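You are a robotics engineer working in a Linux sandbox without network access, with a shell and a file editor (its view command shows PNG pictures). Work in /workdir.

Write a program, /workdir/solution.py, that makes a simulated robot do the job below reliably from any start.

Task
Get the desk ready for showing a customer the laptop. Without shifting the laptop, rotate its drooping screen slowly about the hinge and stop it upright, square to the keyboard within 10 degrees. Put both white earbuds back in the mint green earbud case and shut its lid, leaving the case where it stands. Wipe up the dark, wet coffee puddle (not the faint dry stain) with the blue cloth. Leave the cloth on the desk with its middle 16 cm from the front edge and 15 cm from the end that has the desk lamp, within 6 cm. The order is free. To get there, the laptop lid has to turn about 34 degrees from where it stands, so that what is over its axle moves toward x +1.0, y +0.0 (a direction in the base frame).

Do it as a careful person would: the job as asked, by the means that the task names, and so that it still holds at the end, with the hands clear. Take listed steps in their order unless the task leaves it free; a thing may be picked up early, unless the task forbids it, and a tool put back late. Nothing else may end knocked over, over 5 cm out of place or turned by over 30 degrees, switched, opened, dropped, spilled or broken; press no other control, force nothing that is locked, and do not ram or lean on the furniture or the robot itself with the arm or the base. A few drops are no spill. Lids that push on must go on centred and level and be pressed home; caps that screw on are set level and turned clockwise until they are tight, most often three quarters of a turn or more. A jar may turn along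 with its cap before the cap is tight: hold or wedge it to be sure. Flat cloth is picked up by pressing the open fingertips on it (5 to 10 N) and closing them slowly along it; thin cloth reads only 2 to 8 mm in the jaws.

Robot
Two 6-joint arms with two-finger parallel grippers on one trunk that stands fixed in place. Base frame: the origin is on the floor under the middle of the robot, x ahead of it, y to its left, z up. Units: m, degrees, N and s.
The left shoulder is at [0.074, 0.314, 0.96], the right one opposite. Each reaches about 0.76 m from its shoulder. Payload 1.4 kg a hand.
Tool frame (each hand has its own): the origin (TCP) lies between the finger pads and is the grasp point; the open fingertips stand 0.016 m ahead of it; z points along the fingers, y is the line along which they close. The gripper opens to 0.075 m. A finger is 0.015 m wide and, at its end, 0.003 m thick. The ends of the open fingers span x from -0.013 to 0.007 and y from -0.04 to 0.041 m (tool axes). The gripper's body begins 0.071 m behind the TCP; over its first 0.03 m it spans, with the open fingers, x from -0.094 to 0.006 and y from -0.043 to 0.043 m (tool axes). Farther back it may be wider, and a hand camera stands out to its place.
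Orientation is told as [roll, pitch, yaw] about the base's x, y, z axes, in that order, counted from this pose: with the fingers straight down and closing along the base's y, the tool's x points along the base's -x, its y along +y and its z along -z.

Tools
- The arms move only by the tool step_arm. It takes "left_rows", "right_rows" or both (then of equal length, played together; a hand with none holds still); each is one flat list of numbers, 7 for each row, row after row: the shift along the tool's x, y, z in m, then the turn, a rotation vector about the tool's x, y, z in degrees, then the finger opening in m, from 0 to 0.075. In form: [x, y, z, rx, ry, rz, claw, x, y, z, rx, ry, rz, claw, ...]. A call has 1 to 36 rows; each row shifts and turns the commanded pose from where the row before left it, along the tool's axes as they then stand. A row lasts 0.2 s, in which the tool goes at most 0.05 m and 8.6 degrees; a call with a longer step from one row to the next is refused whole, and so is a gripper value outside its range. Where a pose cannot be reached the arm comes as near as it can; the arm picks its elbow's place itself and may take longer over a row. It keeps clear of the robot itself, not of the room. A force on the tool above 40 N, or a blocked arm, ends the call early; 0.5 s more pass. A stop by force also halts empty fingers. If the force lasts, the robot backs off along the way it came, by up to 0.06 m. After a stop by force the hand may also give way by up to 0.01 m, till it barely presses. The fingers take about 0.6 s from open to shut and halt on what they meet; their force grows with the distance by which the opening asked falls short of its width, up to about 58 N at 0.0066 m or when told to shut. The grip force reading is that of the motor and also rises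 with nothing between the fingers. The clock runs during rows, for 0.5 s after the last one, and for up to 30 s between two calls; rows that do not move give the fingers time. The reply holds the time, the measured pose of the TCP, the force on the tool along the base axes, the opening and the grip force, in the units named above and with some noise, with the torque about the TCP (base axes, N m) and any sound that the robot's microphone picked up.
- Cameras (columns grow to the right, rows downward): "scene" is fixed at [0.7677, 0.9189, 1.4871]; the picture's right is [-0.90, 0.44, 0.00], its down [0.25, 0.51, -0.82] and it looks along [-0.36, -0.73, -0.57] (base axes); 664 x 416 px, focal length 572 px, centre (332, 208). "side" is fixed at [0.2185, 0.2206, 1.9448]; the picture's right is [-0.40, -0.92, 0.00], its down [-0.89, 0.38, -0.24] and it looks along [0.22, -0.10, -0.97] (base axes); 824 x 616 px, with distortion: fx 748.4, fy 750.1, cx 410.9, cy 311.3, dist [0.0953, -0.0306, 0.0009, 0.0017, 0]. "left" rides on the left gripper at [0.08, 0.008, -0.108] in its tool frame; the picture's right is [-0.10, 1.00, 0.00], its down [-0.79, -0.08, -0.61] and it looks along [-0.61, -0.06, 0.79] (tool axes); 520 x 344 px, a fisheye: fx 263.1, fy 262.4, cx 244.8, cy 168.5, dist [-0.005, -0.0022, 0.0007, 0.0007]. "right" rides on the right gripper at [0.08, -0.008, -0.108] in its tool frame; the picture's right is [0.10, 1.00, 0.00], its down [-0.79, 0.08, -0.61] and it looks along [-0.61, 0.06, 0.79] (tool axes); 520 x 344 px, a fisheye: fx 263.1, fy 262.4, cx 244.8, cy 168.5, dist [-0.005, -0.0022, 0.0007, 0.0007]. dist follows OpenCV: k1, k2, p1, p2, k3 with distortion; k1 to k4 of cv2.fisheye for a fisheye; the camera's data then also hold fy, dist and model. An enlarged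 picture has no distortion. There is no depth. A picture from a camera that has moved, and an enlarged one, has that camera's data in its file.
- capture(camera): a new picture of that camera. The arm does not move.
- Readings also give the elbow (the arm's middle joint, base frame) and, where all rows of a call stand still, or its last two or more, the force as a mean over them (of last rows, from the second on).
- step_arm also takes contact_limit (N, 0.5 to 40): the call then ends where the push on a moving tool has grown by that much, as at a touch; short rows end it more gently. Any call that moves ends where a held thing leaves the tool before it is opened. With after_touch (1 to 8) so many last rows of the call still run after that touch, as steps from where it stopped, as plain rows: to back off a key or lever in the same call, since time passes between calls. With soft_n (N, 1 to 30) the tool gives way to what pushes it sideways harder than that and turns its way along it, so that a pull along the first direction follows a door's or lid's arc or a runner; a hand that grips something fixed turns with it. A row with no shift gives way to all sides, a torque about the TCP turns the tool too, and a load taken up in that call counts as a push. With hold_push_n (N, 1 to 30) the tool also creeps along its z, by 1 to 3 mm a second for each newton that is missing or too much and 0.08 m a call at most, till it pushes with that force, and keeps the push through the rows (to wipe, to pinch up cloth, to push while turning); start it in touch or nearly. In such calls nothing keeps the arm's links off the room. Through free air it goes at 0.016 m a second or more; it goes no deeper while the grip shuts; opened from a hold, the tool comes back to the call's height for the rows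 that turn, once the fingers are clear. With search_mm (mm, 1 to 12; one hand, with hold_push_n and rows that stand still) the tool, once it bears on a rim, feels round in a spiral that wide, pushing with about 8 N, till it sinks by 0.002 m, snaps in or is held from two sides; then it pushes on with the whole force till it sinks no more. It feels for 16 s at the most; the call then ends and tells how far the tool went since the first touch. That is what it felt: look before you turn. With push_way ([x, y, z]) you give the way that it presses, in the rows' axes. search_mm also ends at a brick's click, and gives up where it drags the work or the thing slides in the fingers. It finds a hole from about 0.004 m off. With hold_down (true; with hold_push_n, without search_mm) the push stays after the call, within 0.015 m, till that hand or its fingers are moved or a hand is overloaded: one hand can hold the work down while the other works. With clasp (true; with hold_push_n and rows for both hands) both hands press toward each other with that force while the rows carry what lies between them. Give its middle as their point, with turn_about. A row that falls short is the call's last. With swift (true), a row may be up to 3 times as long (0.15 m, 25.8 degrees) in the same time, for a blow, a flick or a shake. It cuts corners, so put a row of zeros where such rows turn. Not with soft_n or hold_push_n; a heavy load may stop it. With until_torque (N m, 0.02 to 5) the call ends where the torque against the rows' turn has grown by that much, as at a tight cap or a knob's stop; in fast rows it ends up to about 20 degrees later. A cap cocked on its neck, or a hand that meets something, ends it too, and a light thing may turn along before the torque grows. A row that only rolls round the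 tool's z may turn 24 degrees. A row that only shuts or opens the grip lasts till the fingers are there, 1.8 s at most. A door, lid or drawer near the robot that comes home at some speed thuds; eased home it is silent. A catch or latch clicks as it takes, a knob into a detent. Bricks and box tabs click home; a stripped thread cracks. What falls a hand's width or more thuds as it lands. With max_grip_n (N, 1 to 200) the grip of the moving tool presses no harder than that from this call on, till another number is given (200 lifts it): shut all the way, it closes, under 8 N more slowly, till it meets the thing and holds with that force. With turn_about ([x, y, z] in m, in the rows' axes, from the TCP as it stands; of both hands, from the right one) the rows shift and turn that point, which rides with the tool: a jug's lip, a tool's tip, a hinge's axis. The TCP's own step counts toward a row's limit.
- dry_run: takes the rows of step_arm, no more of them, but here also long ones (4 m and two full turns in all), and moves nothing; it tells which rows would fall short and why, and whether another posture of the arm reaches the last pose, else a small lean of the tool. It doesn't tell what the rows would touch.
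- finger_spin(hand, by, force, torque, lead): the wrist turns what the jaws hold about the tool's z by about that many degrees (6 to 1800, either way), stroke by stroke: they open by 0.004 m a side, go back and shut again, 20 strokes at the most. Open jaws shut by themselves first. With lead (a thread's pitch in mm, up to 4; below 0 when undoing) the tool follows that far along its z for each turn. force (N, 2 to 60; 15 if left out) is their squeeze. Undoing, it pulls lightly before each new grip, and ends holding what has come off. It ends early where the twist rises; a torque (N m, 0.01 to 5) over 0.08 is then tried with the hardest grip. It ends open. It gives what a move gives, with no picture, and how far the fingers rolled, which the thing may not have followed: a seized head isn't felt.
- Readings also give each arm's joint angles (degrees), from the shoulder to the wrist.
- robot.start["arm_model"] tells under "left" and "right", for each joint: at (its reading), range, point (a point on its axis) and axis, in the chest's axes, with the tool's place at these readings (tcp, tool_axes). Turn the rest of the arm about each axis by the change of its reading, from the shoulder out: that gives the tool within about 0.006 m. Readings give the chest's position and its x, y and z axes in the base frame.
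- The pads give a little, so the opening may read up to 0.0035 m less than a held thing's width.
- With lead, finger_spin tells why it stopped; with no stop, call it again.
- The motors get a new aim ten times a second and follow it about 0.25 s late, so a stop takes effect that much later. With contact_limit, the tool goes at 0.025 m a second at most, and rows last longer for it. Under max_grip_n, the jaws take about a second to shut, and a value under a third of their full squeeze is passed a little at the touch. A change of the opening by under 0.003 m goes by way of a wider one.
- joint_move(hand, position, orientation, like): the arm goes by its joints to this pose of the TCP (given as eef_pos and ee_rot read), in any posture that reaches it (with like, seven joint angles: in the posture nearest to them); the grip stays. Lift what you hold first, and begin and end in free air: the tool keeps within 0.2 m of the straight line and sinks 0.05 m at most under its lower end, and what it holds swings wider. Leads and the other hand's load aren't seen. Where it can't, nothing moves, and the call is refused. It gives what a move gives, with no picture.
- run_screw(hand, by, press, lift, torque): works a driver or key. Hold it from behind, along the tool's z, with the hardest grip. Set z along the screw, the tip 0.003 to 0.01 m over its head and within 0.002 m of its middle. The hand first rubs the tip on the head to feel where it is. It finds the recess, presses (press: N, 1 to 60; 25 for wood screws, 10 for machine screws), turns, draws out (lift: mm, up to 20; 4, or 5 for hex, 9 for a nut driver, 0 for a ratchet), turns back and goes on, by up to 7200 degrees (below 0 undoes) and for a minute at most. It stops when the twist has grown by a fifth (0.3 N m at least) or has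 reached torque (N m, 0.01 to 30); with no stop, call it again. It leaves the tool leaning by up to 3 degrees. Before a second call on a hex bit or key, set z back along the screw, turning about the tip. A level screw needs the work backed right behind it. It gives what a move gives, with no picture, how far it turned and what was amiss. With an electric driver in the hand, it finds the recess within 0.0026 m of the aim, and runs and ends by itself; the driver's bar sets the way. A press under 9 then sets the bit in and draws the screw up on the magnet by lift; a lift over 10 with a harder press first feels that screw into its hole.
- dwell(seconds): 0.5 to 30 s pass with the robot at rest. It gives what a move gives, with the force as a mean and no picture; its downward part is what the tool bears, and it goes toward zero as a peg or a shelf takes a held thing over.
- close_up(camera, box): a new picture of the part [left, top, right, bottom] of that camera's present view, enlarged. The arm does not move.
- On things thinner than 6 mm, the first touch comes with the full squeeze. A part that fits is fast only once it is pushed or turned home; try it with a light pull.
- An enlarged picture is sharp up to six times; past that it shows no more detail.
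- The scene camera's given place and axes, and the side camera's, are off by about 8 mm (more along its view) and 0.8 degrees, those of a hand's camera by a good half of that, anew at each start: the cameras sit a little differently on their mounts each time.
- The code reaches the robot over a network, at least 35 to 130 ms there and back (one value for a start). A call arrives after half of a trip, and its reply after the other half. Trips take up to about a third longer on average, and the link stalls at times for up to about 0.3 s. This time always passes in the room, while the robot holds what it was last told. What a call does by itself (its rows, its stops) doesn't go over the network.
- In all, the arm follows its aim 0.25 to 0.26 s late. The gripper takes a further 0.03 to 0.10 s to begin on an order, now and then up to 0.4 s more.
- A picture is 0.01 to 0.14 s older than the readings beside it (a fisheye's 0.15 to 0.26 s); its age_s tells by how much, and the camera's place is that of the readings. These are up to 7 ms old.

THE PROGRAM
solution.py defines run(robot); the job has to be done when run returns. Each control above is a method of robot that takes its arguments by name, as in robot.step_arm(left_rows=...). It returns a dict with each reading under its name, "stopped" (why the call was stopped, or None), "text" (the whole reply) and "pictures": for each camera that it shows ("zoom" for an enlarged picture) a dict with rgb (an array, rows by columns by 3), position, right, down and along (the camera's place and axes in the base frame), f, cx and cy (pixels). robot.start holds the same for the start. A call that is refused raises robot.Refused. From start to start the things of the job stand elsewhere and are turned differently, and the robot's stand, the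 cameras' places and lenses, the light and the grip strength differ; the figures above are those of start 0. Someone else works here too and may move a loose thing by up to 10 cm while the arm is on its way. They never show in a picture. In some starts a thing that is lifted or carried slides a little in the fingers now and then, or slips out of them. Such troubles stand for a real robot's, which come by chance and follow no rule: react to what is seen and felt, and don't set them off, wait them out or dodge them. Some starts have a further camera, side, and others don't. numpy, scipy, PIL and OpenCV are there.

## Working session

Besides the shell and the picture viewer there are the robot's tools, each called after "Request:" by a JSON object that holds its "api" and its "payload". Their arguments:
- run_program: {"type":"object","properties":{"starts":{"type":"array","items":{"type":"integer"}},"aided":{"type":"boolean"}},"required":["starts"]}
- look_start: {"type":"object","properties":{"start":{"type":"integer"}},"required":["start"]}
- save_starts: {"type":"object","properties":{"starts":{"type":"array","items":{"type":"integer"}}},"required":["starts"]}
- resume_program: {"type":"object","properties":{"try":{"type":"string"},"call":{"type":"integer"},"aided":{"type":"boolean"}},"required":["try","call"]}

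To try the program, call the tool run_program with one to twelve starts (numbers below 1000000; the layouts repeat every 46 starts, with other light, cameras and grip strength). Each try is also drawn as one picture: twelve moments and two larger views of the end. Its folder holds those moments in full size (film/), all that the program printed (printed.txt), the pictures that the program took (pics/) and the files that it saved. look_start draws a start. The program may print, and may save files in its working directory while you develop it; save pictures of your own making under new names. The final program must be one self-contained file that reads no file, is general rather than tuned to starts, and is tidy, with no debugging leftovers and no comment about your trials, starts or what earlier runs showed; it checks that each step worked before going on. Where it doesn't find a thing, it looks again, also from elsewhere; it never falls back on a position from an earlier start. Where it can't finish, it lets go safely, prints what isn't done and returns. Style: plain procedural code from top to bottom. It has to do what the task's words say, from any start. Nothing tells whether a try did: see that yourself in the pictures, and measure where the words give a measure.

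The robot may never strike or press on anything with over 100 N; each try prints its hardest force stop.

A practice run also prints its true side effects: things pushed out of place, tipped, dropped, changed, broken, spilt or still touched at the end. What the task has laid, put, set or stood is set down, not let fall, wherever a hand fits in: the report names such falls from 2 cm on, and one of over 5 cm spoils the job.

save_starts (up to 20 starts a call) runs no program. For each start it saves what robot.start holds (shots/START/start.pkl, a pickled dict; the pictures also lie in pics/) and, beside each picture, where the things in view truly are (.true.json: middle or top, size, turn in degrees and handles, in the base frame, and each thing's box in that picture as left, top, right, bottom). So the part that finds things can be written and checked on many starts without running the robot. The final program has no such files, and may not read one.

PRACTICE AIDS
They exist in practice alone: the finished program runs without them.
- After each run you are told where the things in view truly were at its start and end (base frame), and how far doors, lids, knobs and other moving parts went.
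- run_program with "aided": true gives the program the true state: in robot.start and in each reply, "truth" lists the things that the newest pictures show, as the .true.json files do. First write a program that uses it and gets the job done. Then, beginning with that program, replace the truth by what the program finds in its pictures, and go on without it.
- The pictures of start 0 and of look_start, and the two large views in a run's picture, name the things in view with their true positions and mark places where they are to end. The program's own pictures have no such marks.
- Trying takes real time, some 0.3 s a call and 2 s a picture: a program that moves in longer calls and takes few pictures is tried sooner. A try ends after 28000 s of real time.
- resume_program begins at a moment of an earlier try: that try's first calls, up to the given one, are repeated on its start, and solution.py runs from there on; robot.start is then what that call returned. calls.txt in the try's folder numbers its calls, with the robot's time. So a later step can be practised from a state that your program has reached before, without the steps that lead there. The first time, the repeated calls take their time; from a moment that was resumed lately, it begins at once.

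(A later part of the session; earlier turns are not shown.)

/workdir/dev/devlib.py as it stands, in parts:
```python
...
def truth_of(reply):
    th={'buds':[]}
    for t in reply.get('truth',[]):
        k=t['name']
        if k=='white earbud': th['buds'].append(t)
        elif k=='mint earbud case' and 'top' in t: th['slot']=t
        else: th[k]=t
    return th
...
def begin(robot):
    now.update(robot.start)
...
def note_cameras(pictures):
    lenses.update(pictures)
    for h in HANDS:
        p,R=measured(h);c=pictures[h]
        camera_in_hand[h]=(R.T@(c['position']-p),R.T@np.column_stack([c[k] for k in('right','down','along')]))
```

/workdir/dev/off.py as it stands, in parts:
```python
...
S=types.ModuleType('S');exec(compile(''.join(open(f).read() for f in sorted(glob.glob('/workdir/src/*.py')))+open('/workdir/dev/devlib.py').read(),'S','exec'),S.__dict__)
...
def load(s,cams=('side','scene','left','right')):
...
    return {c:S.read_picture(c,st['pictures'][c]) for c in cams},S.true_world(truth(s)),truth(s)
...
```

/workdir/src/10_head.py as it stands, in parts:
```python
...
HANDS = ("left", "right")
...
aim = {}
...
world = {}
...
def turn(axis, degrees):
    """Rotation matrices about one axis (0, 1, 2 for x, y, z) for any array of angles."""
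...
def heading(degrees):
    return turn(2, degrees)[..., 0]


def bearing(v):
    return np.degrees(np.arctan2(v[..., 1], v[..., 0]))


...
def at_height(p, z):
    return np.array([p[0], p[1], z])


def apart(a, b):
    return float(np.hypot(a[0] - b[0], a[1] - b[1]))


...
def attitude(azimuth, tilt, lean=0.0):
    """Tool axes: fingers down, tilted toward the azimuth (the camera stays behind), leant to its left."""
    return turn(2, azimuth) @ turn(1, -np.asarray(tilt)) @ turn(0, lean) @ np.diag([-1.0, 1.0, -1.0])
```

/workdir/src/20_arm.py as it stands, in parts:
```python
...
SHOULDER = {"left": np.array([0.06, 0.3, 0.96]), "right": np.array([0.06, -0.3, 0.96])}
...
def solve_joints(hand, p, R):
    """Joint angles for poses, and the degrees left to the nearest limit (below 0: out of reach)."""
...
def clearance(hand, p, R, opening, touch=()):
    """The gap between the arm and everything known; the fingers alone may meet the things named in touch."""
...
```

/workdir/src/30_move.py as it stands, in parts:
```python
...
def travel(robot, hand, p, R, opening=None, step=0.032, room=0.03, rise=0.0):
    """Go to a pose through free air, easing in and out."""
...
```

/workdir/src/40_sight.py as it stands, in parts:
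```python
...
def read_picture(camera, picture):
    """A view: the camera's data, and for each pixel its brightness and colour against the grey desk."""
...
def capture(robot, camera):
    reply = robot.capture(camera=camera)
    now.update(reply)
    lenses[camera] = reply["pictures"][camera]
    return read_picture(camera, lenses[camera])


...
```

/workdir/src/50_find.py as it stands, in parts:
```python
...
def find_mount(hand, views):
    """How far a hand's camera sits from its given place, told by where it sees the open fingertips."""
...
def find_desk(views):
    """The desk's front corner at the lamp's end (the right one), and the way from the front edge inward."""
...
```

```bash
cd /workdir; for f in dev/devlib.py dev/off.py dev/build.sh dev/e_lid.py dev/e_hard.py dev/e_cloth.py dev/e_tmp.py dev/t4.py dev/tr.py dev/last.sh dev/feas.py; do echo "#### $f"; cat $f; done; ls runs
```

```text
#### dev/devlib.py

# ---------------------------------------------------------------- DEV
import pickle, time
np.set_printoptions(precision=4,suppress=True,linewidth=200)
def truth_of(reply):
    th={'buds':[]}
    for t in reply.get('truth',[]):
        k=t['name']
        if k=='white earbud': th['buds'].append(t)
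        elif k=='mint earbud case' and 'top' in t: th['slot']=t
        else: th[k]=t
    return th
def true_world(th):
    w={}
    if 'laptop lid' in th:
        l=th['laptop lid'];w['laptop']=dict(at=np.array(l['pivot']),yaw=np.degrees(np.arctan2(-l['axis'][0],l['axis'][1])),angle=l['now'])
    if 'mint earbud case lid' in th:
        c=th['mint earbud case lid'];yaw=np.degrees(np.arctan2(-c['axis'][0],c['axis'][1]))
        w['case']=dict(at=np.array(c['pivot'])-0.026*heading(yaw),yaw=yaw,angle=c['now'])
    w['buds']=[dict(at=at_height(b['centre'],BUD_Z)-0.008*heading(b['yaw']-90),yaw=b['yaw']-90) for b in th['buds']]
    if 'desk front corner' in th:
        c=th['desk front corner'];yaw=c['yaw']+90
        w['desk']=dict(at=np.array(c['top'])+turn(2,yaw)@[-0.14,-0.27,0],yaw=yaw)
    return w
def begin(robot):
    now.update(robot.start)
    for h in HANDS: aim[h]=sent[h]=measured(h);jaws[h]=0.075 if now[h+'_gripper_width']>0.07 else now[h+'_gripper_width']
def say(tag,h):
    p,R=measured(h)
    print(f"{tag}: t={now['t']} p={p} e={(p-aim[h][0])*1000} F={now[h+'_contact_force']} w={now[h+'_gripper_width']} gf={now[h+'_grip_force']} stop={now['stopped']}",*[l for l in now['text'].split('\n') if 'sound' in l or 'heard' in l or 'microphone' in l])
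def dproj(c,P):
    d=np.asarray(P)-c['position'];X=np.array([d@c['right'],d@c['down'],d@c['along']])
    if c.get('model')=='fisheye':
        r=np.hypot(X[0],X[1]);return c['f']*X[:2]/r*np.arctan2(r,X[2])+[c['cx'],c['cy']]
    return c['f']*X[:2]/X[2]+[c['cx'],c['cy']]
FIX={}
def peek(robot,cam,P,half=0.15):
    if cam in HANDS or cam not in FIX: FIX[cam]=robot.start['pictures'].get(cam) if cam not in HANDS else None
    if FIX[cam] is None: FIX[cam]=robot.capture(camera=cam)['pictures'][cam]
    c=FIX[cam];u,v=dproj(c,P);H,W=c['rgb'].shape[:2]
    hh=min(half*c['f']/np.linalg.norm(P-c['position']),H/2-1);hw=min(hh*W/H,W/2-1) if cam not in HANDS else hh
    u=np.clip(u,hw,W-hw);v=np.clip(v,hh,H-hh)
    return robot.close_up(camera=cam,box=[int(u-hw),int(v-hh),int(u+hw),int(v+hh)])
def park(robot,h):
    s=1 if h=='left' else -1
    travel(robot,h,np.array([0.25,0.52*s,0.93]),attitude(50*s,5))
def note_cameras(pictures):
    lenses.update(pictures)
    for h in HANDS:
        p,R=measured(h);c=pictures[h]
        camera_in_hand[h]=(R.T@(c['position']-p),R.T@np.column_stack([c[k] for k in('right','down','along')]))
#### dev/off.py
# offline harness: from off import * ; S = the solution's library
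import sys,types,glob,numpy as np,cv2
sys.path.insert(0,'/workdir/dev')
from tr import *
np.set_printoptions(precision=4,suppress=True,linewidth=200)
S=types.ModuleType('S');exec(compile(''.join(open(f).read() for f in sorted(glob.glob('/workdir/src/*.py')))+open('/workdir/dev/devlib.py').read(),'S','exec'),S.__dict__)
def reset():
    for d in(S.now,S.aim,S.sent,S.jaws,S.world,S.mount,S.lenses,S.camera_in_hand): d.clear()
def load(s,cams=('side','scene','left','right')):
    reset();st=start(s);S.begin(types.SimpleNamespace(start=st));S.note_cameras(st['pictures'])
    return {c:S.read_picture(c,st['pictures'][c]) for c in cams},S.true_world(truth(s)),truth(s)
def sheet(ims,cols,out='/workdir/view/a.png',w=None):
    if w: ims=[cv2.resize(i,(w,int(w*i.shape[0]/i.shape[1])),interpolation=cv2.INTER_AREA if i.shape[1]>w else cv2.INTER_CUBIC) for i in ims]
    h=max(i.shape[0] for i in ims);w=max(i.shape[1] for i in ims)
    ims=[np.pad(i,((0,h-i.shape[0]),(0,w-i.shape[1]),(0,0))) for i in ims]
    while len(ims)%cols: ims.append(np.zeros_like(ims[0]))
    cv2.imwrite(out,np.vstack([np.hstack(ims[i:i+cols]) for i in range(0,len(ims),cols)])[:,:,::-1])
def label(im,t): im=np.ascontiguousarray(im);cv2.putText(im,str(t),(4,20),0,0.6,(255,255,0),2);return im
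def outline(im,mask,c=(255,0,0)):
    im=np.ascontiguousarray(im).copy();cv2.drawContours(im,cv2.findContours(mask.astype(np.uint8),cv2.RETR_LIST,cv2.CHAIN_APPROX_NONE)[0],-1,c,1);return im
#### dev/build.sh
#!/bin/bash
# build.sh [exp file]: library + dev helpers + experiment, or the final program
cd /workdir
if [ -n "$1" ]; then cat src/[1-8]*.py dev/devlib.py "$1" > solution.py; else cat src/*.py > solution.py; fi
python3 -m py_compile solution.py && wc -l solution.py
#### dev/e_lid.py
def run(robot):
    begin(robot);th=truth_of(robot.start);world.update(true_world(th));C=world['case']
    hinge=C['at']+heading(C['yaw'])*TUB_TO_HINGE;fw=-heading(C['yaw'])
    path=np.array([(-0.045,0.028),(-0.025,0.032),(-0.012,0.038),(0.0,0.041),(0.012,0.04),(0.024,0.034),(0.031,0.022),(0.034,0.01)])
    tip=hinge+path[:,:1]*fw+path[:,1:]*UP
    best=None
    for h in HANDS:
        az,tilt,lean=grid(C['yaw']+np.arange(0,360,15),np.arange(-25,41,5),np.arange(-20,21,5));R=attitude(az,tilt,lean)
        p=tip[:,None]-apply(R,[0.0005,0,0.016])
        ok=(solve_joints(h,p,R)[1].min(0)>3)&(clearance(h,p[0],R,0.0,('lid',))>0.005)&(clearance(h,p[-1],R,0.0,('lid','tub'))>0.005)
        fing=placed(hand_balls(0)[0],p[0],R)-tip[0]
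        over=((fing@fw+hand_balls(0)[0][:,3])*(fing[...,2]<0.025)*(fing[...,2]>0.008)).max(-1)
        cost=np.where(ok,over*200+(1+R[:,2,2])*2,99);k=cost.argmin()
        if best is None or cost[k]<best[0]: best=(cost[k],h,p[:,k],R[k],az[k]-C['yaw'],tilt[k],lean[k],over[k])
    _,h,p,R=best[:4];print(h,best[0],best[4:])
    park(robot,HANDS[h=='left'])
    def look(tag):
        r=peek(robot,'scene',hinge+0.015*UP,0.06);t=truth_of(r).get('mint earbud case lid',{})
        e=measured(h)[0]+measured(h)[1]@[0.0005,0,0.016]-hinge
        print(tag,'tip f,h %.1f %.1f'%(e@fw*1e3,e[2]*1e3),'err',(measured(h)[0]-aim[h][0])*1e3,'lid',t.get('now'),'moved',(np.array(t.get('pivot',hinge))-hinge)*1e3,*[l for l in now['text'].split('\n') if 'sound' in l or 'click' in l])
    travel(robot,h,p[0]+0.035*UP-0.005*fw,R,0.0,room=0.02);print((measured(h)[0]-aim[h][0])*1e3)
    slide(robot,h,p[0],step=0.008);print((measured(h)[0]-aim[h][0])*1e3);settle(robot,h);look(0)
        slide(robot,h,p[i],step=0.004);look(i)
    slide(robot,h,p[-1],force=-3*UP,rest=2);look('press')
    slide(robot,h,p[-1]+0.04*UP,step=0.008);look('up')
#### dev/e_hard.py
def do_laptop(robot):
    L=world['laptop'];best=None
    angles=np.linspace(L['angle']-11,90,24)
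    for h in HANDS:
        side,T,phi,s=grid([1,-1],np.arange(15,46,5),np.arange(-30,31,10),np.arange(-0.06,0.061,0.03))
        R=turn(2,L['yaw'])@turn(1,-T)@attitude(90*side,phi)
        finger=np.stack([np.full_like(side,0.0005),0.0375*side,np.full_like(side,0.016)],-1)
        tip=L['at']+apply(lid_axes(L['yaw'],angles)[:,None],np.stack([np.full_like(s,-0.160),s,0*s],-1))
        p=tip-apply(R,finger)
        ok=solve_joints(h,p,R)[1].min(0)>3
        cost=np.where(ok,((T-30)/15)**2+(phi/20)**2+(s/0.04)**2,99);k=cost.argmin()
        if best is None or cost[k]<best[0]: best=(cost[k],h,p[:,k],R[k],side[k],T[k],phi[k],s[k])
    _,h,P,R=best[:4];print('laptop',h,best[0],best[4:])
    out=-lid_axes(L['yaw'],L['angle'])[:,0]
    travel(robot,h,P[3]+0.06*out,R,0.075);robot.capture(camera=h)
    slide(robot,h,P[3],step=0.008);say('in',h);robot.capture(camera=h);peek(robot,'scene',P[0],0.15)
    for a,b in((4,12),(12,24)):
        follow(robot,h,P[a:b],[R]*(b-a));say('push',h)
    robot.capture(camera=h);r=peek(robot,'side',L['at'],0.2);print(truth_of(r).get('laptop lid'))
    L['angle']=90
    shift(robot,h,-0.02*heading(L['yaw']));shift(robot,h,0.05*UP-0.02*heading(L['yaw']))
    park(robot,h)
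def park(robot,h):
    s=1 if h=='left' else -1
    travel(robot,h,np.array([0.25,0.52*s,0.93]),attitude(50*s,5))
def run(robot):
    begin(robot);th=truth_of(robot.start);world.update(true_world(th))
    do_laptop(robot)
    C=world['case']
    for n in range(2):
        b=world['buds'][0];best=None
        for h in HANDS:
            flip,off,tilt,lean=grid([0,180],[-20,-10,0,10,20],np.arange(-25,41,5),np.arange(-15,16,5))
            R=attitude(b['yaw']+flip+off,tilt,lean);az=b['yaw']+flip+off
            p=at_height(b['at'],DESK_Z+0.0005)-heading(az)*(0.005-tilt*0.0001)[:,None]-apply(R,TIP_FRONT)
            ok=(solve_joints(h,p,R)[1]>1)&(clearance(h,p,R,0.032,('desk',0))>0.004)
            cost=np.where(ok,(off/15)**2+((tilt-12)/18)**2+(lean/7)**2,99);k=cost.argmin()
            if best is None or cost[k]<best[0]: best=(cost[k],h,p[k],R[k],az[k],tilt[k],flip[k])
        _,h,p,R,az,tl,flip=best;print('bud',h,az,tl,flip)
        travel(robot,h,p+0.03*UP,R,0.032);settle_at(robot,h,p+0.03*UP,0.002);say('hover',h)
        FIX[h]=robot.capture(camera=h)['pictures'][h]
        box=[int(FIX[h]['cx']-70),70,int(FIX[h]['cx']+70),210]
        snap=lambda: robot.close_up(camera=h,box=box)
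        snap()
        slide(robot,h,*pressing(h,p,R,-3*UP),step=0.008,rest=1);say('touch',h);print('  want',p);snap()
        shift(robot,h,np.zeros(3),opening=0.0,rest=6,max_grip_n=12);say('grip',h);snap()
        held=R.T@(b['at']-p);stem=R.T@heading(b['yaw']);world['buds'].pop(0)
        slide(robot,h,p+0.025*UP,R,step=0.008);say('lift',h);snap()
        az2,tilt,lean=grid(C['yaw']+np.arange(0,360,15),np.arange(-25,41,5),np.arange(-10,11,5))
        R=attitude(az2,tilt,lean)
        s=apply(R,stem);s[:,2]=0;side=np.cross(UP,s)
        if n: side=np.where((side@first)[:,None]>0,-side,side)
        p=at_height(C['at'],0.763+0.004)-0.007*s+0.007*side-apply(R,held)
        ok=(solve_joints(h,p,R)[1]>1)&(clearance(h,p,R,0.02,('tub',))>0.008)
        cost=np.where(ok,((tilt-tl)/15)**2+(lean/7)**2+(wrap(az2-C['yaw'])/120)**2+(n*(1-np.abs(side@first))*10 if n else 0),99);k=cost.argmin()
        p,R,first=p[k],R[k],side[k];print('place',cost[k],az2[k]-C['yaw'],tilt[k],lean[k])
        travel(robot,h,p+0.02*UP,R,room=0.02);settle_at(robot,h,p+0.02*UP,0.002);snap()
        slide(robot,h,p+0.003*UP,step=0.005);settle_at(robot,h,p);say('place',h);snap()
        shift(robot,h,np.zeros(3),opening=0.02,rest=3);snap()
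        shift(robot,h,0.04*UP,step=0.008);snap()
        if n==0: park(robot,h)
    hinge=C['at']+heading(C['yaw'])*TUB_TO_HINGE
    angles=np.linspace(135,5,27);A=lid_axes(C['yaw'],angles)
    tip=hinge+A@[-0.037,0,0.012]
    az,tilt=grid(C['yaw']+np.arange(0,360,15),np.arange(0,41,5));R=attitude(az,tilt)
    p=tip[:,None]-apply(R,[0.002,0,0.016])
    ok=solve_joints(h,p,R)[1].min(0)>2
    gap=clearance(h,p[0],R,0.0);k=np.where(ok,gap,-1).argmax();R=R[k];p=p[:,k];print('close',az[k]-C['yaw'],tilt[k],gap[k])
    travel(robot,h,p[0]+0.04*UP,R,0.0,room=0.02);slide(robot,h,p[0],step=0.008);settle_at(robot,h,p[0],0.002);peek(robot,'scene',hinge,0.07)
    for a,b in((1,9),(9,15),(15,21),(21,27)):
        follow(robot,h,p[a:b],[R]*(b-a));say('lid',h);r=peek(robot,'scene',hinge,0.07);print(angles[b-1],truth_of(r).get('mint earbud case lid',{}).get('now'))
    slide(robot,h,*pressing(h,p[-1]-0.003*UP,R,-4*UP),step=0.005,rest=2);say('press',h)
    slide(robot,h,p[-1]+0.04*UP,R,step=0.008);snap();park(robot,h);peek(robot,'scene',hinge,0.07);peek(robot,'side',hinge,0.07)
#### dev/e_cloth.py
def run(robot):
    begin(robot);th=truth_of(robot.start);world.update(true_world(th))
    h='right';c=np.array(th['folded blue wiping cloth']['centre'])
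    D=world['desk'];desk=lambda x,y,z=0: D['at']+turn(2,D['yaw'])@[x,y,z]
    az=bearing(c-SHOULDER[h]);R=attitude(az,38)
    g=at_height(c-heading(az)*0.015,0.754);p=g-R@TIP_FRONT
    travel(robot,h,p+0.03*UP,R)
    slide(robot,h,*pressing(h,p,R,-7*UP),step=0.008,rest=2)
    for w in np.linspace(0.075,0,6)[1:]: shift(robot,h,np.zeros(3),opening=float(w),rest=1)
    slide(robot,h,p,R)
    shift(robot,h,0.15*UP-0.03*heading(az))
    R=attitude(10,32,10);pud=desk(0.105,0.53)
    print(solve_joints(h,pud+0.03*UP,R))
    for k in range(3):
        travel(robot,h,pud+0.16*UP,R)
        p=pud+0.012*UP-R@TIP_FRONT
        slide(robot,h,*pressing(h,p,R,-5*UP),rest=5);say('low',h);peek(robot,'scene',pud+0.02*UP,0.12)
        a=np.arange(0,720,20.);rad=0.03*np.minimum(1,np.minimum(a+20,720-a)/120)
        P,Rs=zip(*[pressing(h,p+r*heading(x),R,-5*UP+3*heading(x+90)) for x,r in zip(a,rad)])
        t=time.time();follow(robot,h,P[:18],Rs[:18]);say('half',h);follow(robot,h,P[18:],Rs[18:]);say('end',h);print(time.time()-t)
        slide(robot,h,p+0.14*UP,R);peek(robot,'scene',pud+0.06*UP,0.12)
        travel(robot,h,desk(0.16,0.25,0.16),attitude(10,15));peek(robot,'side',pud,0.09)
    R=attitude(10,15);a=desk(0.16,0.15)
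    travel(robot,h,a+0.16*UP,R)
    slide(robot,h,a+0.035*UP,R)
    set_jaws(robot,h,0.06)
    slide(robot,h,a+0.12*UP,R);r=peek(robot,'scene',a+0.05*UP,0.15)
#### dev/e_tmp.py
def run(robot):
    begin(robot);th=truth_of(robot.start);world.update(true_world(th));C=world['case']
    hinge=C['at']+heading(C['yaw'])*TUB_TO_HINGE;fw=-heading(C['yaw'])
    path=np.array([(-0.045,0.028),(-0.025,0.032),(-0.012,0.038),(0.0,0.041),(0.012,0.04),(0.024,0.034),(0.031,0.022),(0.034,0.01)])
    tip=hinge+path[:,:1]*fw+path[:,1:]*UP
    best=None
    for h in HANDS:
        az,tilt,lean=grid(C['yaw']+np.arange(0,360,15),np.arange(-25,41,5),np.arange(-20,21,5));R=attitude(az,tilt,lean)
        p=tip[:,None]-apply(R,[0.0005,0,0.016])
        ok=(solve_joints(h,p,R)[1].min(0)>3)&(clearance(h,p[0],R,0.0,('lid',))>0.005)&(clearance(h,p[-1],R,0.0,('lid','tub'))>0.005)
        fing=placed(hand_balls(0)[0],p[0],R)-tip[0]
        over=((fing@fw+hand_balls(0)[0][:,3])*(fing[...,2]<0.025)*(fing[...,2]>0.008)).max(-1)
        cost=np.where(ok,over*200+(1+R[:,2,2])*2,99);k=cost.argmin()
        if best is None or cost[k]<best[0]: best=(cost[k],h,p[:,k],R[k],az[k]-C['yaw'],tilt[k],lean[k],over[k])
    _,h,p,R=best[:4];print(h,best[0],best[4:])
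    park(robot,HANDS[h=='left'])
    def look(tag):
        r=peek(robot,'scene',hinge+0.015*UP,0.06);t=truth_of(r).get('mint earbud case lid',{})
        e=measured(h)[0]+measured(h)[1]@[0.0005,0,0.016]-hinge
        print(tag,'tip f,h %.1f %.1f'%(e@fw*1e3,e[2]*1e3),'err',(measured(h)[0]-aim[h][0])*1e3,'lid',t.get('now'),'moved',(np.array(t.get('pivot',hinge))-hinge)*1e3,*[l for l in now['text'].split('\n') if 'sound' in l or 'click' in l])
    travel(robot,h,p[0]+0.035*UP-0.005*fw,R,0.0,room=0.02);print((measured(h)[0]-aim[h][0])*1e3)
    print(now['text'],solve_joints(h,*sent[h]));slide(robot,h,p[0],step=0.008);print(now['text'],solve_joints(h,*sent[h]),solve_joints(h,*measured(h)));print(robot.start['arm_model'][h]);return
        slide(robot,h,p[i],step=0.004);look(i)
    slide(robot,h,p[-1],force=-3*UP,rest=2);look('press')
    slide(robot,h,p[-1]+0.04*UP,step=0.008);look('up')
#### dev/t4.py
from off import *
cam=sys.argv[1];CA=[];TP=[];FP=[];miss=[];cm=[]
for s in all_starts():
    V,W,th=load(s);S.world['desk']=W['desk'];v=V[cam];o=W['desk']['at'];Rd=S.turn(2,W['desk']['yaw']);f=lambda p:((p-o)@Rd)[:2]
    if 'case' in sys.argv:
        k=S.find_case(v)
        if k is None: cm.append(s)
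        else: CA.append((s,S.apart(k['at'],W['case']['at'])*1e3,abs(S.wrap(k['yaw']-W['case']['yaw'])),k['angle'],k['misfit']))
    if 'bud' in sys.argv:
        b=S.find_buds(v);got=set()
        for x in b:
            i=min((0,1),key=lambda i:S.apart(W['buds'][i]['at'],x['at']));t=W['buds'][i]
            if S.apart(t['at'],x['at'])<0.045 and i not in got and abs(S.wrap(t['yaw']-x['yaw']))<25: TP.append((s,x['contrast'],x['likeness']));got.add(i)
            else: FP.append((s,x['contrast'],x['likeness'],*f(x['at'])))
        miss+=[s]*(2-len(got))
np.set_printoptions(precision=2)
if CA: CA=np.array(CA);print(cam,'case missing',cm,'pct 50/100',np.percentile(CA[:,1:],[50,100],axis=0).ravel(),CA[CA[:,2]>10])
if TP:
    TP=np.array(TP);FP=np.array(FP);print(cam,'bud miss',miss,'TP contrast',np.percentile(TP[:,1],[0,5,50]),'level',np.percentile(TP[:,2],[0,5,50]),'FP',len(FP),(FP[:,1]>0.45).sum())
    print(*FP[np.argsort(-FP[:,2])[:8]].round(2).tolist())
#### dev/tr.py
import pickle,json,glob,os,numpy as np
def start(s): return pickle.load(open(f'/workdir/shots/{s}/start.pkl','rb'))
def truth(s):
    th={'buds':[]}
    for f in glob.glob(f'/workdir/shots/{s}/pics/*.true.json'):
        for t in json.load(open(f))['things']:
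            k=t['name']
            if 'key' in k: continue
            if k=='white earbud':
                if not any(b['centre']==t['centre'] for b in th['buds']): th['buds'].append(t)
            elif k=='mint earbud case' and 'top' in t: th['slot']=t
            else: th[k]=t
    return th
def all_starts(): return sorted(int(x) for x in os.listdir('/workdir/shots'))
#### dev/last.sh
#!/bin/bash
# last.sh [cols] [width]: sheet of the newest run's own pictures
cd /workdir; P=$(ls -d runs/* | sort | tail -1)/pics; python3 dev/tile.py view/a.png ${1:-3} ${2:-500} $(ls $P/*.png | grep -v /000_ | grep "${3:-png}")
#### dev/feas.py
exec(open('/workdir/src/10_head.py').read()+open('/workdir/src/20_arm.py').read())
from tr import *
np.set_printoptions(precision=3,suppress=True,linewidth=200)
def rot(rpy): return Rotation.from_euler('xyz',rpy,degrees=True).as_matrix()@np.diag([-1.,1,-1])
def true_world(th):
    l=th['laptop lid'];c=th['mint earbud case lid']
    yaw=np.degrees(np.arctan2(-c['axis'][0],c['axis'][1]))
    return dict(laptop=dict(at=np.array(l['pivot']),yaw=np.degrees(np.arctan2(-l['axis'][0],l['axis'][1])),angle=l['now']),
      case=dict(at=np.array(c['pivot'])-0.026*heading(yaw),yaw=yaw,angle=c['now']),
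      buds=[dict(at=at_height(b['centre'],BUD_Z)-0.008*heading(b['yaw']-90),yaw=b['yaw']-90) for b in th['buds']])
if __name__=='__main__':
  d=start(0)
  for h in HANDS:
    p,R=np.array(d[h+'_eef_pos']),rot(d[h+'_ee_rot']);q,s=solve_joints(h,p,R);print(q,s,d[h+'_joint angles'],arm_shape(h,q)[0]-p,np.abs(arm_shape(h,q)[1]-R).max())
  for s in range(46):
    world.clear();world.update(true_world(truth(s)));world['laptop']['angle']=90
    aim['left']=(np.array([0.2,0.6,0.95]),attitude(70,0));aim['right']=(np.array([0.2,-0.6,0.95]),attitude(-70,0))
    out=f'{s:2d}'
    for i,b in enumerate(world['buds']):
        out+=f' | bud{i}'
        for h in HANDS:
            flip,off,tilt,lean=grid([0,180],[-20,-10,0,10,20],np.arange(-25,41,5),np.arange(-15,16,5))
            R=attitude(b['yaw']+flip+off,tilt,lean)
            p=at_height(b['at'],DESK_Z+0.001)-apply(R,TIP_FRONT)
            ok=(solve_joints(h,p,R)[1]>1)&(clearance(h,p,R,0.032,('desk',i))>0.004)
            cost=np.where(ok,(off/15)**2+((tilt-12)/18)**2+(lean/7)**2,99);k=cost.argmin()
            out+=f' {h[0]}:'+(f'{cost[k]:4.1f}({off[k]:3.0f},{tilt[k]:3.0f},{lean[k]:3.0f})' if ok.any() else '  -'+' '*14)
    out+=' | case'
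    for h in HANDS:
        az,tilt,lean=grid(np.arange(-180,180,10),np.arange(-25,41,5),np.arange(-15,16,5))
        R=attitude(az,tilt,lean);p=at_height(world['case']['at'],0.762)-apply(R,TIP_FRONT)
        ok=(solve_joints(h,p,R)[1]>1)&(clearance(h,p,R,0.018,('tub',))>0.008)
        cost=np.where(ok,((tilt-12)/18)**2+(lean/7)**2,99);k=cost.argmin()
        out+=f' {h[0]}:'+(f'{cost[k]:4.1f}' if ok.any() else '  - ')
    print(out)
004_start0
005_start0
006_start0
006_start6
008_start11
009_start39
010_start39
011_start8
012_start0
012_start8
013_start0
013_start8
014_start0
```

View /workdir/start0/pics/000_scene.png

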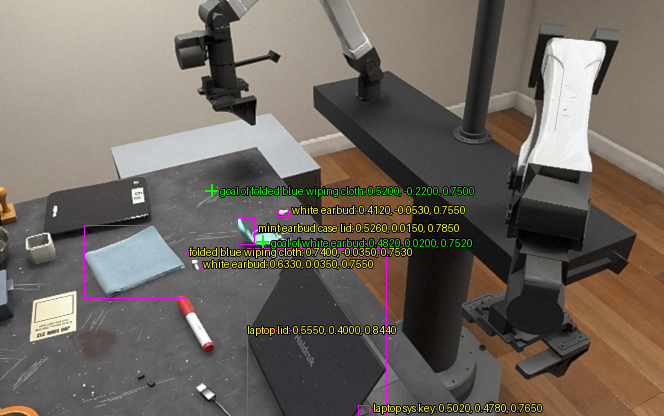

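View /workdir/start0/pics/000_side.png

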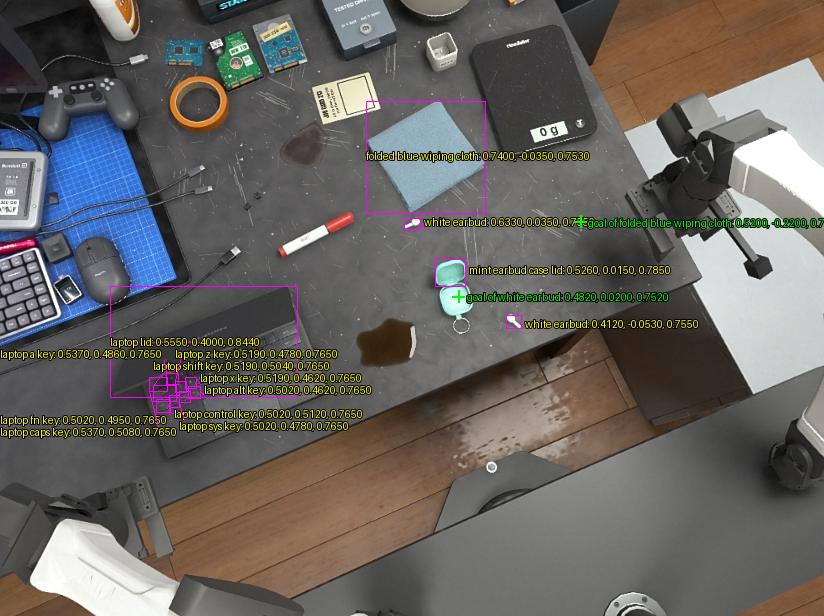

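```bash
cd /workdir; cat > dev/lay.py <<'E'
from off import *
for s in range(46):
    V,W,th=load(s,());d=W['desk'];f=lambda p:((p-d['at'])@S.turn(2,d['yaw']))[:2]
    c=np.array(th['folded blue wiping cloth']['centre'])
    print(s,d['at'][:2].round(2),int(round(d['yaw'])),'L',S.aim['left'][0][:2].round(2),'R',S.aim['right'][0][:2].round(2),'cloth r %.2f %.2f'%(S.apart(c,S.SHOULDER['right']),S.apart(c,S.SHOULDER['left'])),'case',f(W['case']['at']).round(2))
for tilt in (20,30,35,38,40,42,45):
    r=np.arange(0.1,0.8,0.005);R=S.attitude(0,tilt);p=S.at_height(S.SHOULDER['right'],0.754)+r[:,None]*S.heading(0)-R@S.TIP_FRONT
    ok=(S.solve_joints('right',p,R)[1]>1);print(tilt,r[ok].min(),r[ok].max(),S.clearance('right',p[ok][-1],R,0.075,('desk',)))
E
cd dev; python3 lay.py
```

```text
0 [ 0.36 -0.37] 0 L [0.29 0.57] R [ 0.4 -0.3] cloth r 0.73 0.76 case [0.12 0.39]
1 [ 0.31 -0.37] 0 L [0.28 0.58] R [ 0.4 -0.3] cloth r 0.68 0.71 case [0.06 0.36]
2 [ 0.31 -0.37] 0 L [0.3  0.56] R [ 0.4 -0.3] cloth r 0.68 0.71 case [0.07 0.26]
3 [ 0.36 -0.42] 0 L [0.32 0.54] R [ 0.4 -0.3] cloth r 0.71 0.78 case [0.13 0.27]
4 [ 0.31 -0.37] 0 L [0.29 0.57] R [ 0.4 -0.3] cloth r 0.68 0.71 case [0.05 0.31]
5 [ 0.36 -0.42] 0 L [0.34 0.53] R [ 0.39 -0.3 ] cloth r 0.71 0.78 case [0.15 0.21]
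6 [ 0.36 -0.37] 0 L [0.3  0.57] R [ 0.4 -0.3] cloth r 0.73 0.76 case [0.15 0.31]
7 [-0.08 -0.45] -45 L [0.4 0.3] R [ 0.4 -0.3] cloth r 0.41 0.86 case [0.22 0.25]
8 [ 0.31 -0.37] 0 L [0.29 0.57] R [ 0.4 -0.3] cloth r 0.68 0.71 case [0.19 0.34]
9 [ 0.31 -0.37] 0 L [0.3  0.56] R [ 0.4 -0.3] cloth r 0.68 0.71 case [0.13 0.25]
10 [ 0.31 -0.42] 0 L [0.31 0.3 ] R [ 0.4 -0.3] cloth r 0.67 0.74 case [0.1  0.36]
11 [ 0.26 -0.37] 0 L [0.3  0.57] R [ 0.4 -0.3] cloth r 0.64 0.67 case [0.22 0.28]
12 [ 0.31 -0.37] 0 L [0.31 0.56] R [ 0.4 -0.3] cloth r 0.68 0.71 case [0.15 0.24]
13 [ 0.31 -0.37] 0 L [0.28 0.57] R [ 0.4 -0.3] cloth r 0.68 0.71 case [0.04 0.33]
14 [ 0.31 -0.37] 0 L [0.3  0.56] R [ 0.4 -0.3] cloth r 0.68 0.71 case [0.13 0.25]
15 [-0.11 -0.48] -45 L [0.4 0.3] R [ 0.4 -0.3] cloth r 0.39 0.88 case [0.24 0.33]
16 [ 0.31 -0.37] 0 L [0.3  0.56] R [ 0.39 -0.3 ] cloth r 0.68 0.71 case [0.09 0.25]
17 [ 0.31 -0.47] 0 L [0.31 0.3 ] R [ 0.4 -0.3] cloth r 0.65 0.77 case [0.09 0.33]
18 [ 0.36 -0.32] 0 L [0.28 0.58] R [ 0.4 -0.3] cloth r 0.75 0.74 case [0.17 0.22]
19 [ 0.31 -0.37] 0 L [0.28 0.58] R [ 0.39 -0.3 ] cloth r 0.68 0.71 case [0.03 0.35]
20 [ 0.31 -0.32] 0 L [0.28 0.58] R [ 0.4 -0.3] cloth r 0.70 0.69 case [0.12 0.24]
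21 [ 0.31 -0.32] 0 L [0.25 0.59] R [ 0.4 -0.3] cloth r 0.70 0.69 case [0.23 0.37]
22 [ 0.31 -0.37] 0 L [0.28 0.58] R [ 0.39 -0.3 ] cloth r 0.68 0.71 case [0.08 0.34]
23 [ 0.31 -0.37] 0 L [0.29 0.57] R [ 0.4 -0.3] cloth r 0.68 0.71 case [0.2 0.3]
24 [ 0.26 -0.37] 0 L [0.29 0.57] R [ 0.4 -0.3] cloth r 0.64 0.67 case [0.19 0.28]
25 [ 0.31 -0.32] 0 L [0.24 0.6 ] R [ 0.4 -0.3] cloth r 0.70 0.69 case [0.13 0.41]
26 [ 0.31 -0.37] 0 L [0.3  0.56] R [ 0.4 -0.3] cloth r 0.68 0.71 case [0.13 0.27]
27 [ 0.36 -0.32] 0 L [0.27 0.59] R [ 0.4 -0.3] cloth r 0.75 0.74 case [0.18 0.33]
28 [ 0.26 -0.32] 0 L [0.25 0.6 ] R [ 0.4 -0.3] cloth r 0.66 0.65 case [0.08 0.33]
29 [ 0.31 -0.47] 0 L [0.31 0.3 ] R [ 0.4 -0.3] cloth r 0.65 0.77 case [0.21 0.31]
30 [ 0.31 -0.37] 0 L [0.29 0.57] R [ 0.4 -0.3] cloth r 0.68 0.71 case [0.07 0.28]
31 [ 0.26 -0.37] 0 L [0.26 0.59] R [ 0.4 -0.3] cloth r 0.64 0.67 case [0.03 0.41]
32 [ 0.31 -0.32] 0 L [0.25 0.59] R [ 0.4 -0.3] cloth r 0.70 0.69 case [0.07 0.3 ]
33 [ 0.31 -0.37] 0 L [0.3  0.56] R [ 0.4 -0.3] cloth r 0.68 0.71 case [0.11 0.23]
34 [ 0.36 -0.37] 0 L [0.31 0.56] R [ 0.4 -0.3] cloth r 0.73 0.76 case [0.18 0.24]
35 [ 0.31 -0.42] 0 L [0.31 0.55] R [ 0.4 -0.3] cloth r 0.67 0.74 case [0.06 0.33]
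36 [ 0.31 -0.32] 0 L [0.26 0.59] R [ 0.4 -0.3] cloth r 0.70 0.69 case [0.17 0.33]
37 [ 0.31 -0.32] 0 L [0.26 0.59] R [ 0.4 -0.3] cloth r 0.70 0.69 case [0.06 0.27]
38 [ 0.31 -0.37] 0 L [0.3  0.56] R [ 0.39 -0.3 ] cloth r 0.68 0.71 case [0.09 0.26]
39 [ 0.26 -0.37] 0 L [0.29 0.57] R [ 0.4 -0.3] cloth r 0.64 0.67 case [0.15 0.32]
40 [ 0.31 -0.37] 0 L [0.27 0.59] R [ 0.39 -0.3 ] cloth r 0.68 0.71 case [0.07 0.39]
41 [ 0.31 -0.37] 0 L [0.3  0.56] R [ 0.39 -0.3 ] cloth r 0.68 0.71 case [0.09 0.24]
42 [-0.11 -0.48] -45 L [0.4 0.3] R [ 0.4 -0.3] cloth r 0.39 0.88 case [0.15 0.37]
43 [ 0.36 -0.37] 0 L [0.3  0.56] R [ 0.4 -0.3] cloth r 0.73 0.76 case [0.11 0.29]
44 [ 0.31 -0.32] 0 L [0.27 0.59] R [ 0.4 -0.3] cloth r 0.70 0.69 case [0.08 0.27]
45 [ 0.36 -0.37] 0 L [0.3  0.57] R [ 0.4 -0.3] cloth r 0.73 0.76 case [0.16 0.29]
20 0.15500000000000005 0.5650000000000004 0.05627514063148199
30 0.2050000000000001 0.6100000000000004 0.051797404107114774
35 0.22500000000000012 0.6300000000000004 0.039152012190359485
38 0.24000000000000013 0.6450000000000005 0.03133872336763135
40 0.2500000000000001 0.6500000000000005 0.026048827140057428
42 0.2600000000000001 0.6600000000000005 0.02070160916392951
45 0.27000000000000013 0.6700000000000005 0.012587572106360988
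```

```bash
cd /workdir; cat >> dev/devlib.py <<'E'
REC=[]
def record(robot):
    """keep every picture with the state at that time"""
    import copy
    class Rec:
        start=robot.start;Refused=robot.Refused
        def __getattr__(s,k):
            f=getattr(robot,k)
            def g(**kw):
                r=f(**kw)
                if r.get('pictures'):
                    REC.append(1);pickle.dump(dict(reply=r,kw=kw,world=copy.deepcopy(world),mount=dict(mount),cih=dict(camera_in_hand),aim=dict(aim),tag=TAG[0]),open('rec%03d.pkl'%len(REC),'wb'))
                return r
            return g
    pickle.dump(robot.start,open('start.pkl','wb'))
    return Rec()
TAG=['']
E
cat > dev/e_look.py <<'E'
def posture(hand,swing,reach,z,tilt): return at_height(SHOULDER[hand]+reach*heading(swing),z),attitude(swing,tilt)
def run(robot):
    robot=record(robot);begin(robot);note_cameras(robot.start['pictures']);th=truth_of(robot.start)
    first={c:read_picture(c,p) for c,p in robot.start['pictures'].items()}
    world['desk']=find_desk(first.values());yaw=world['desk']['yaw']
    for h in HANDS:
        sw=bearing(aim[h][0]-SHOULDER[h])
        travel(robot,h,*posture(h,sw,0.24,0.96,15))
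        TAG[0]='raised';a=capture(robot,h)
        travel(robot,h,*posture(h,yaw+(0 if h=='left' else 30),0.24,0.99,50))
        TAG[0]='laptop';b=capture(robot,h)
        travel(robot,h,*posture(h,yaw+(-30 if h=='left' else 20),0.28,0.98,12))
        TAG[0]='scan';c=capture(robot,h)
        print(h,*[find_mount(h,[v])*1e3 for v in (first[h],a,b,c)],find_mount(h,[first[h],a,b,c])*1e3)
        travel(robot,h,*posture(h,yaw+(80 if h=='left' else -80),0.28,0.96,10))
    TAG[0]='parked'
    for c in('side','scene'): capture(robot,c)
E
dev/build.sh dev/e_look.py
```

```text
822 solution.py
```

Request:
{"api": "run_program", "payload": {"starts": [10,42,3], "aided": true}}

```text
start 10: the program ran to its end; ended at 27 s after 16 calls; force stops 0; side effects: none; picture: runs/015_start10/film.png
truly, at the start (base frame, m): laptop lid middle [0.505, 0.35, 0.844], turned to 55.9 degrees (shut 0.0, open 115.0); white earbud middle [0.487, -0.009, 0.755], turned 19.0 degrees; mint earbud case top [0.409, -0.063, 0.752], turned 132.0 degrees; white earbud middle [0.556, 0.015, 0.755], turned -66.0 degrees; mint earbud case lid middle [0.376, -0.093, 0.785], turned to 110.5 degrees (shut 0.0, open 125.0); folded blue wiping cloth middle [0.69, -0.085, 0.753], its own corners [[0.603, -0.021, 0.751], [0.603, -0.028, 0.753], [0.607, -0.026, 0.754], [0.611, -0.023, 0.756]], 27% lying open; desk front corner top [0.45, -0.15, 0.75], turned -90.0 degrees; laptop left arrow key middle [0.448, 0.277, 0.765], slid to -0.0 (shut 0.0, open 0.001); laptop menu key middle [0.452, 0.296, 0.765], slid to -0.0 (shut 0.0, open 0.001); laptop second alt key middle [0.452, 0.313, 0.765], slid to -0.0 (shut 0.0, open 0.001); laptop down arrow key middle [0.448, 0.258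, 0.765], slid to -0.0 (shut 0.0, open 0.001); laptop right arrow key middle [0.448, 0.238, 0.765], slid to -0.0 (shut 0.0, open 0.001); laptop up arrow key middle [0.456, 0.258, 0.765], slid to -0.0 (shut 0.0, open 0.001); laptop space key middle [0.452, 0.362, 0.765], slid to -0.0 (shut 0.0, open 0.001); laptop full stop key middle [0.47, 0.298, 0.765], slid to -0.0 (shut 0.0, open 0.001); laptop comma key middle [0.469, 0.314, 0.765], slid to -0.0 (shut 0.0, open 0.001)
truly, at the end (base frame, m): laptop lid middle [0.505, 0.35, 0.844], turned to 55.9 degrees (shut 0.0, open 115.0); white earbud middle [0.487, -0.009, 0.755], turned 19.0 degrees; mint earbud case top [0.409, -0.063, 0.752], turned 132.0 degrees; white earbud middle [0.556, 0.015, 0.755], turned -66.0 degrees; mint earbud case lid middle [0.376, -0.093, 0.785], turned to 110.5 degrees (shut 0.0, open 125.0); folded blue wiping cloth middle [0.69, -0.085, 0.753], its own corners [[0.603, -0.021, 0.751], [0.603, -0.028, 0.753], [0.607, -0.026, 0.754], [0.611, -0.023, 0.756]], 27% lying open; desk front corner top [0.45, -0.15, 0.75], turned -90.0 degrees; laptop control key middle [0.452, 0.462, 0.765], slid to -0.0 (shut 0.0, open 0.001); laptop fn key middle [0.452, 0.445, 0.765], slid to -0.0 (shut 0.0, open 0.001); laptop sys key middle [0.452, 0.428, 0.765], slid to -0.0 (shut 0.0, open 0.001); laptop alt key middle [0.452, 0.412, 0.765], slid to -0.0 (shut 0.0, open 0.001); laptop shift key middle [0.469, 0.454, 0.765], slid to -0.0 (shut 0.0, open 0.001); laptop z key middle [0.469, 0.428, 0.765], slid to -0.0 (shut 0.0, open 0.001); laptop x key middle [0.469, 0.412, 0.765], slid to -0.0 (shut 0.0, open 0.001); laptop caps key middle [0.487, 0.458, 0.765], slid to -0.0 (shut 0.0, open 0.001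); laptop space key middle [0.452, 0.362, 0.765], slid to -0.0 (shut 0.0, open 0.001)
truly, parts that move: laptop lid turns from 0 (shut) to 115 (open) degrees: 55.9 at the start, 55.9 to 55.9 on the way, 55.9 at the end; mint earbud case lid turns from 0 (shut) to 125 (open) degrees: 110.5 at the start, 110.5 to 110.5 on the way, 110.5 at the end; laptop left arrow key slides from 0 (shut) to 1 (open) mm: -0 at the start, -0 to -0 on the way, -0 at the end; laptop menu key slides from 0 (shut) to 1 (open) mm: -0 at the start, -0 to -0 on the way, -0 at the end; laptop second alt key slides from 0 (shut) to 1 (open) mm: -0 at the start, -0 to -0 on the way, -0 at the end; laptop down arrow key slides from 0 (shut) to 1 (open) mm: -0 at the start, -0 to -0 on the way, -0 at the end; laptop right arrow key slides from 0 (shut) to 1 (open) mm: -0 at the start, -0 to -0 on the way, -0 at the end; laptop up arrow key slides from 0 (shut) to 1 (open) mm: -0 at the start, -0 to -0 on the way, -0 at the end
left [ 0.2306  5.0447 -3.3934] [ 0.7589  5.5986 -3.7358] [ 1.2016  5.1398 -3.4301] [ 0.452   4.8152 -3.2405] [ 0.8076  5.101  -3.7355]
right [-4.4509 -0.3077  5.2901] [-3.8252  0.1329  4.9472] [-4.0255  0.4     3.1933] [-3.9735  0.6495  4.7934] [-4.2191  0.1707  4.6416]

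start 42: the program ran to its end; ended at 28 s after 16 calls; force stops 0; side effects: none; picture: runs/015_start42/film.png
truly, at the start (base frame, m): laptop lid middle [0.569, -0.074, 0.844], turned to 55.9 degrees (shut 0.0, open 115.0); white earbud middle [0.204, -0.255, 0.755], turned -141.0 degrees; mint earbud case top [0.252, -0.321, 0.752], turned -51.0 degrees; white earbud middle [0.364, -0.253, 0.755], turned -59.0 degrees; mint earbud case lid middle [0.287, -0.293, 0.785], turned to 110.5 degrees (shut 0.0, open 125.0); folded blue wiping cloth middle [0.392, -0.513, 0.753], its own corners [[0.376, -0.406, 0.751], [0.371, -0.411, 0.753], [0.375, -0.413, 0.754], [0.38, -0.413, 0.756]], 27% lying open; desk front corner top [0.177, -0.389, 0.75], turned -135.0 degrees; marker pen middle [0.506, -0.308, 0.759], turned -129.0 degrees; mint earbud case middle [0.249, -0.323, 0.757], turned -51.0 degrees; laptop delete key middle [0.512, -0.177, 0.765], slid to -0.0 (shut 0.0, open 0.001); laptop backslash key middle [0.492, -0.151, 0.765], slid to -0.0 (shut 0.0, open 0.001); laptop backspace key middle [0.507, -0.16, 0.765], slid to -0.0 (shut 0.0, open 0.001); laptop function twelve key middle [0.524, -0.165, 0.765], slid to -0.0 (shut 0.0, open 0.001); laptop enter key middle [0.483, -0.135, 0.765], slid to -0.0 (shut 0.0, open 0.001); laptop right arrow key middle [0.45, -0.113, 0.765], slid to -0.0 (shut 0.0, open 0.001); laptop second shift key middle [0.474, -0.119, 0.765], slid to -0.0 (shut 0.0, open 0.001)
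truly, at the end (base frame, m): laptop lid middle [0.569, -0.074, 0.844], turned to 55.9 degrees (shut 0.0, open 115.0); white earbud middle [0.204, -0.255, 0.755], turned -141.0 degrees; mint earbud case top [0.252, -0.321, 0.752], turned -51.0 degrees; white earbud middle [0.364, -0.253, 0.755], turned -59.0 degrees; mint earbud case lid middle [0.287, -0.293, 0.785], turned to 110.5 degrees (shut 0.0, open 125.0); folded blue wiping cloth middle [0.392, -0.513, 0.753], its own corners [[0.376, -0.406, 0.751], [0.371, -0.411, 0.753], [0.375, -0.413, 0.754], [0.38, -0.413, 0.756]], 27% lying open; desk front corner top [0.177, -0.389, 0.75], turned -135.0 degrees; kitchen scale tare button middle [0.165, -0.659, 0.769], slid to -0.0 (shut 0.0, open 0.002); earbud case ring middle [0.215, -0.345, 0.752], turned to -0.0 degrees (shut 0.0, open 100.0); kitchen scale middle [0.262, -0.693, 0.759], turned -142.0 degrees; mint earbud case middle [0.249, -0.323, 0.757], turned -51.0 degrees
truly, parts that move: laptop lid turns from 0 (shut) to 115 (open) degrees: 55.9 at the start, 55.9 to 55.9 on the way, 55.9 at the end; mint earbud case lid turns from 0 (shut) to 125 (open) degrees: 110.5 at the start, 110.5 to 110.5 on the way, 110.5 at the end; laptop delete key slides from 0 (shut) to 1 (open) mm: -0 at the start, -0 to -0 on the way, -0 at the end; laptop backslash key slides from 0 (shut) to 1 (open) mm: -0 at the start, -0 to -0 on the way, -0 at the end; laptop backspace key slides from 0 (shut) to 1 (open) mm: -0 at the start, -0 to -0 on the way, -0 at the end; laptop function twelve key slides from 0 (shut) to 1 (open) mm: -0 at the start, -0 to -0 on the way, -0 at the end; laptop enter key slides from 0 (shut) to 1 (open) mm: -0 at the start, -0 to -0 on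 the way, -0 at the end; laptop right arrow key slides from 0 (shut) to 1 (open) mm: -0 at the start, -0 to -0 on the way, -0 at the end
left [ 3.0751  8.0877 -3.3459] [ 3.911   7.6677 -2.7338] [ 3.1613  7.3429 -2.5453] [ 2.7806  7.3058 -2.051 ] [ 3.1368  7.5917 -2.5454]
right [ 3.5703  4.6741 -1.5569] [ 4.2836  4.101  -2.5446] [ 3.6817  3.9089 -2.2034] [ 4.2233  3.3541 -1.7435] [ 3.6942  3.9085 -1.403 ]

start 3: the program ran to its end; ended at 29 s after 16 calls; force stops 0; side effects: none; picture: runs/015_start3/film.png
truly, at the start (base frame, m): laptop lid middle [0.555, 0.35, 0.844], turned to 55.9 degrees (shut 0.0, open 115.0); white earbud middle [0.523, 0.045, 0.755], turned 170.0 degrees; mint earbud case top [0.495, -0.154, 0.752], turned -132.0 degrees; white earbud middle [0.567, 0.087, 0.755], turned -132.0 degrees; mint earbud case lid middle [0.528, -0.184, 0.785], turned to 110.5 degrees (shut 0.0, open 125.0); folded blue wiping cloth middle [0.74, -0.085, 0.753], its own corners [[0.653, -0.021, 0.751], [0.653, -0.028, 0.753], [0.657, -0.026, 0.754], [0.661, -0.023, 0.756]], 27% lying open; desk front corner top [0.5, -0.15, 0.75], turned -90.0 degrees; mint earbud case middle [0.492, -0.152, 0.757], turned -132.0 degrees; earbud case ring middle [0.465, -0.122, 0.752], turned to -0.0 degrees (shut 0.0, open 100.0); laptop control key middle [0.502, 0.462, 0.765], slid to -0.0 (shut 0.0, open 0.001); laptop fn key middle [0.502, 0.445, 0.765], slid to -0.0 (shut 0.0, open 0.001); laptop sys key middle [0.502, 0.428, 0.765], slid to -0.0 (shut 0.0, open 0.001); laptop shift key middle [0.519, 0.454, 0.765], slid to -0.0 (shut 0.0, open 0.001); laptop alt key middle [0.502, 0.412, 0.765], slid to -0.0 (shut 0.0, open 0.001); laptop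 z key middle [0.519, 0.428, 0.765], slid to -0.0 (shut 0.0, open 0.001); laptop caps key middle [0.537, 0.458, 0.765], slid to -0.0 (shut 0.0, open 0.001)
truly, at the end (base frame, m): laptop lid middle [0.555, 0.35, 0.844], turned to 55.9 degrees (shut 0.0, open 115.0); white earbud middle [0.523, 0.045, 0.755], turned 170.0 degrees; mint earbud case top [0.495, -0.154, 0.752], turned -132.0 degrees; white earbud middle [0.567, 0.087, 0.755], turned -132.0 degrees; mint earbud case lid middle [0.528, -0.184, 0.785], turned to 110.5 degrees (shut 0.0, open 125.0); folded blue wiping cloth middle [0.74, -0.085, 0.753], its own corners [[0.653, -0.021, 0.751], [0.653, -0.028, 0.753], [0.657, -0.026, 0.754], [0.661, -0.023, 0.756]], 27% lying open; desk front corner top [0.5, -0.15, 0.75], turned -90.0 degrees
truly, parts that move: laptop lid turns from 0 (shut) to 115 (open) degrees: 55.9 at the start, 55.9 to 55.9 on the way, 55.9 at the end; mint earbud case lid turns from 0 (shut) to 125 (open) degrees: 110.5 at the start, 110.5 to 110.5 on the way, 110.5 at the end; earbud case ring turns from 0 (shut) to 100 (open) degrees: -0 at the start, -0 to -0 on the way, -0 at the end; laptop control key slides from 0 (shut) to 1 (open) mm: -0 at the start, -0 to -0 on the way, -0 at the end; laptop fn key slides from 0 (shut) to 1 (open) mm: -0 at the start, -0 to -0 on the way, -0 at the end; laptop sys key slides from 0 (shut) to 1 (open) mm: -0 at the start, -0 to -0 on the way, -0 at the end; laptop shift key slides from 0 (shut) to 1 (open) mm: -0 at the start, -0 to -0 on the way, -0 at the end; laptop alt key slides from 0 (shut) to 1 (open) mm: -0 at the start, -0 to -0 on the way, -0 at the end
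left [-3.9018 -4.147   0.6368] [-3.4836 -4.3579  0.9419] [-3.1037 -4.3205  0.4471] [-3.0655 -4.5689  1.2471] [-3.4836 -4.3579  0.9419]
right [ 5.2808  2.4919 -4.0272] [ 5.6611  2.4542 -4.5217] [ 5.6365  2.2055 -4.5218] [ 5.6365  2.2055 -4.5218] [ 5.6611  2.4542 -4.5217]
```

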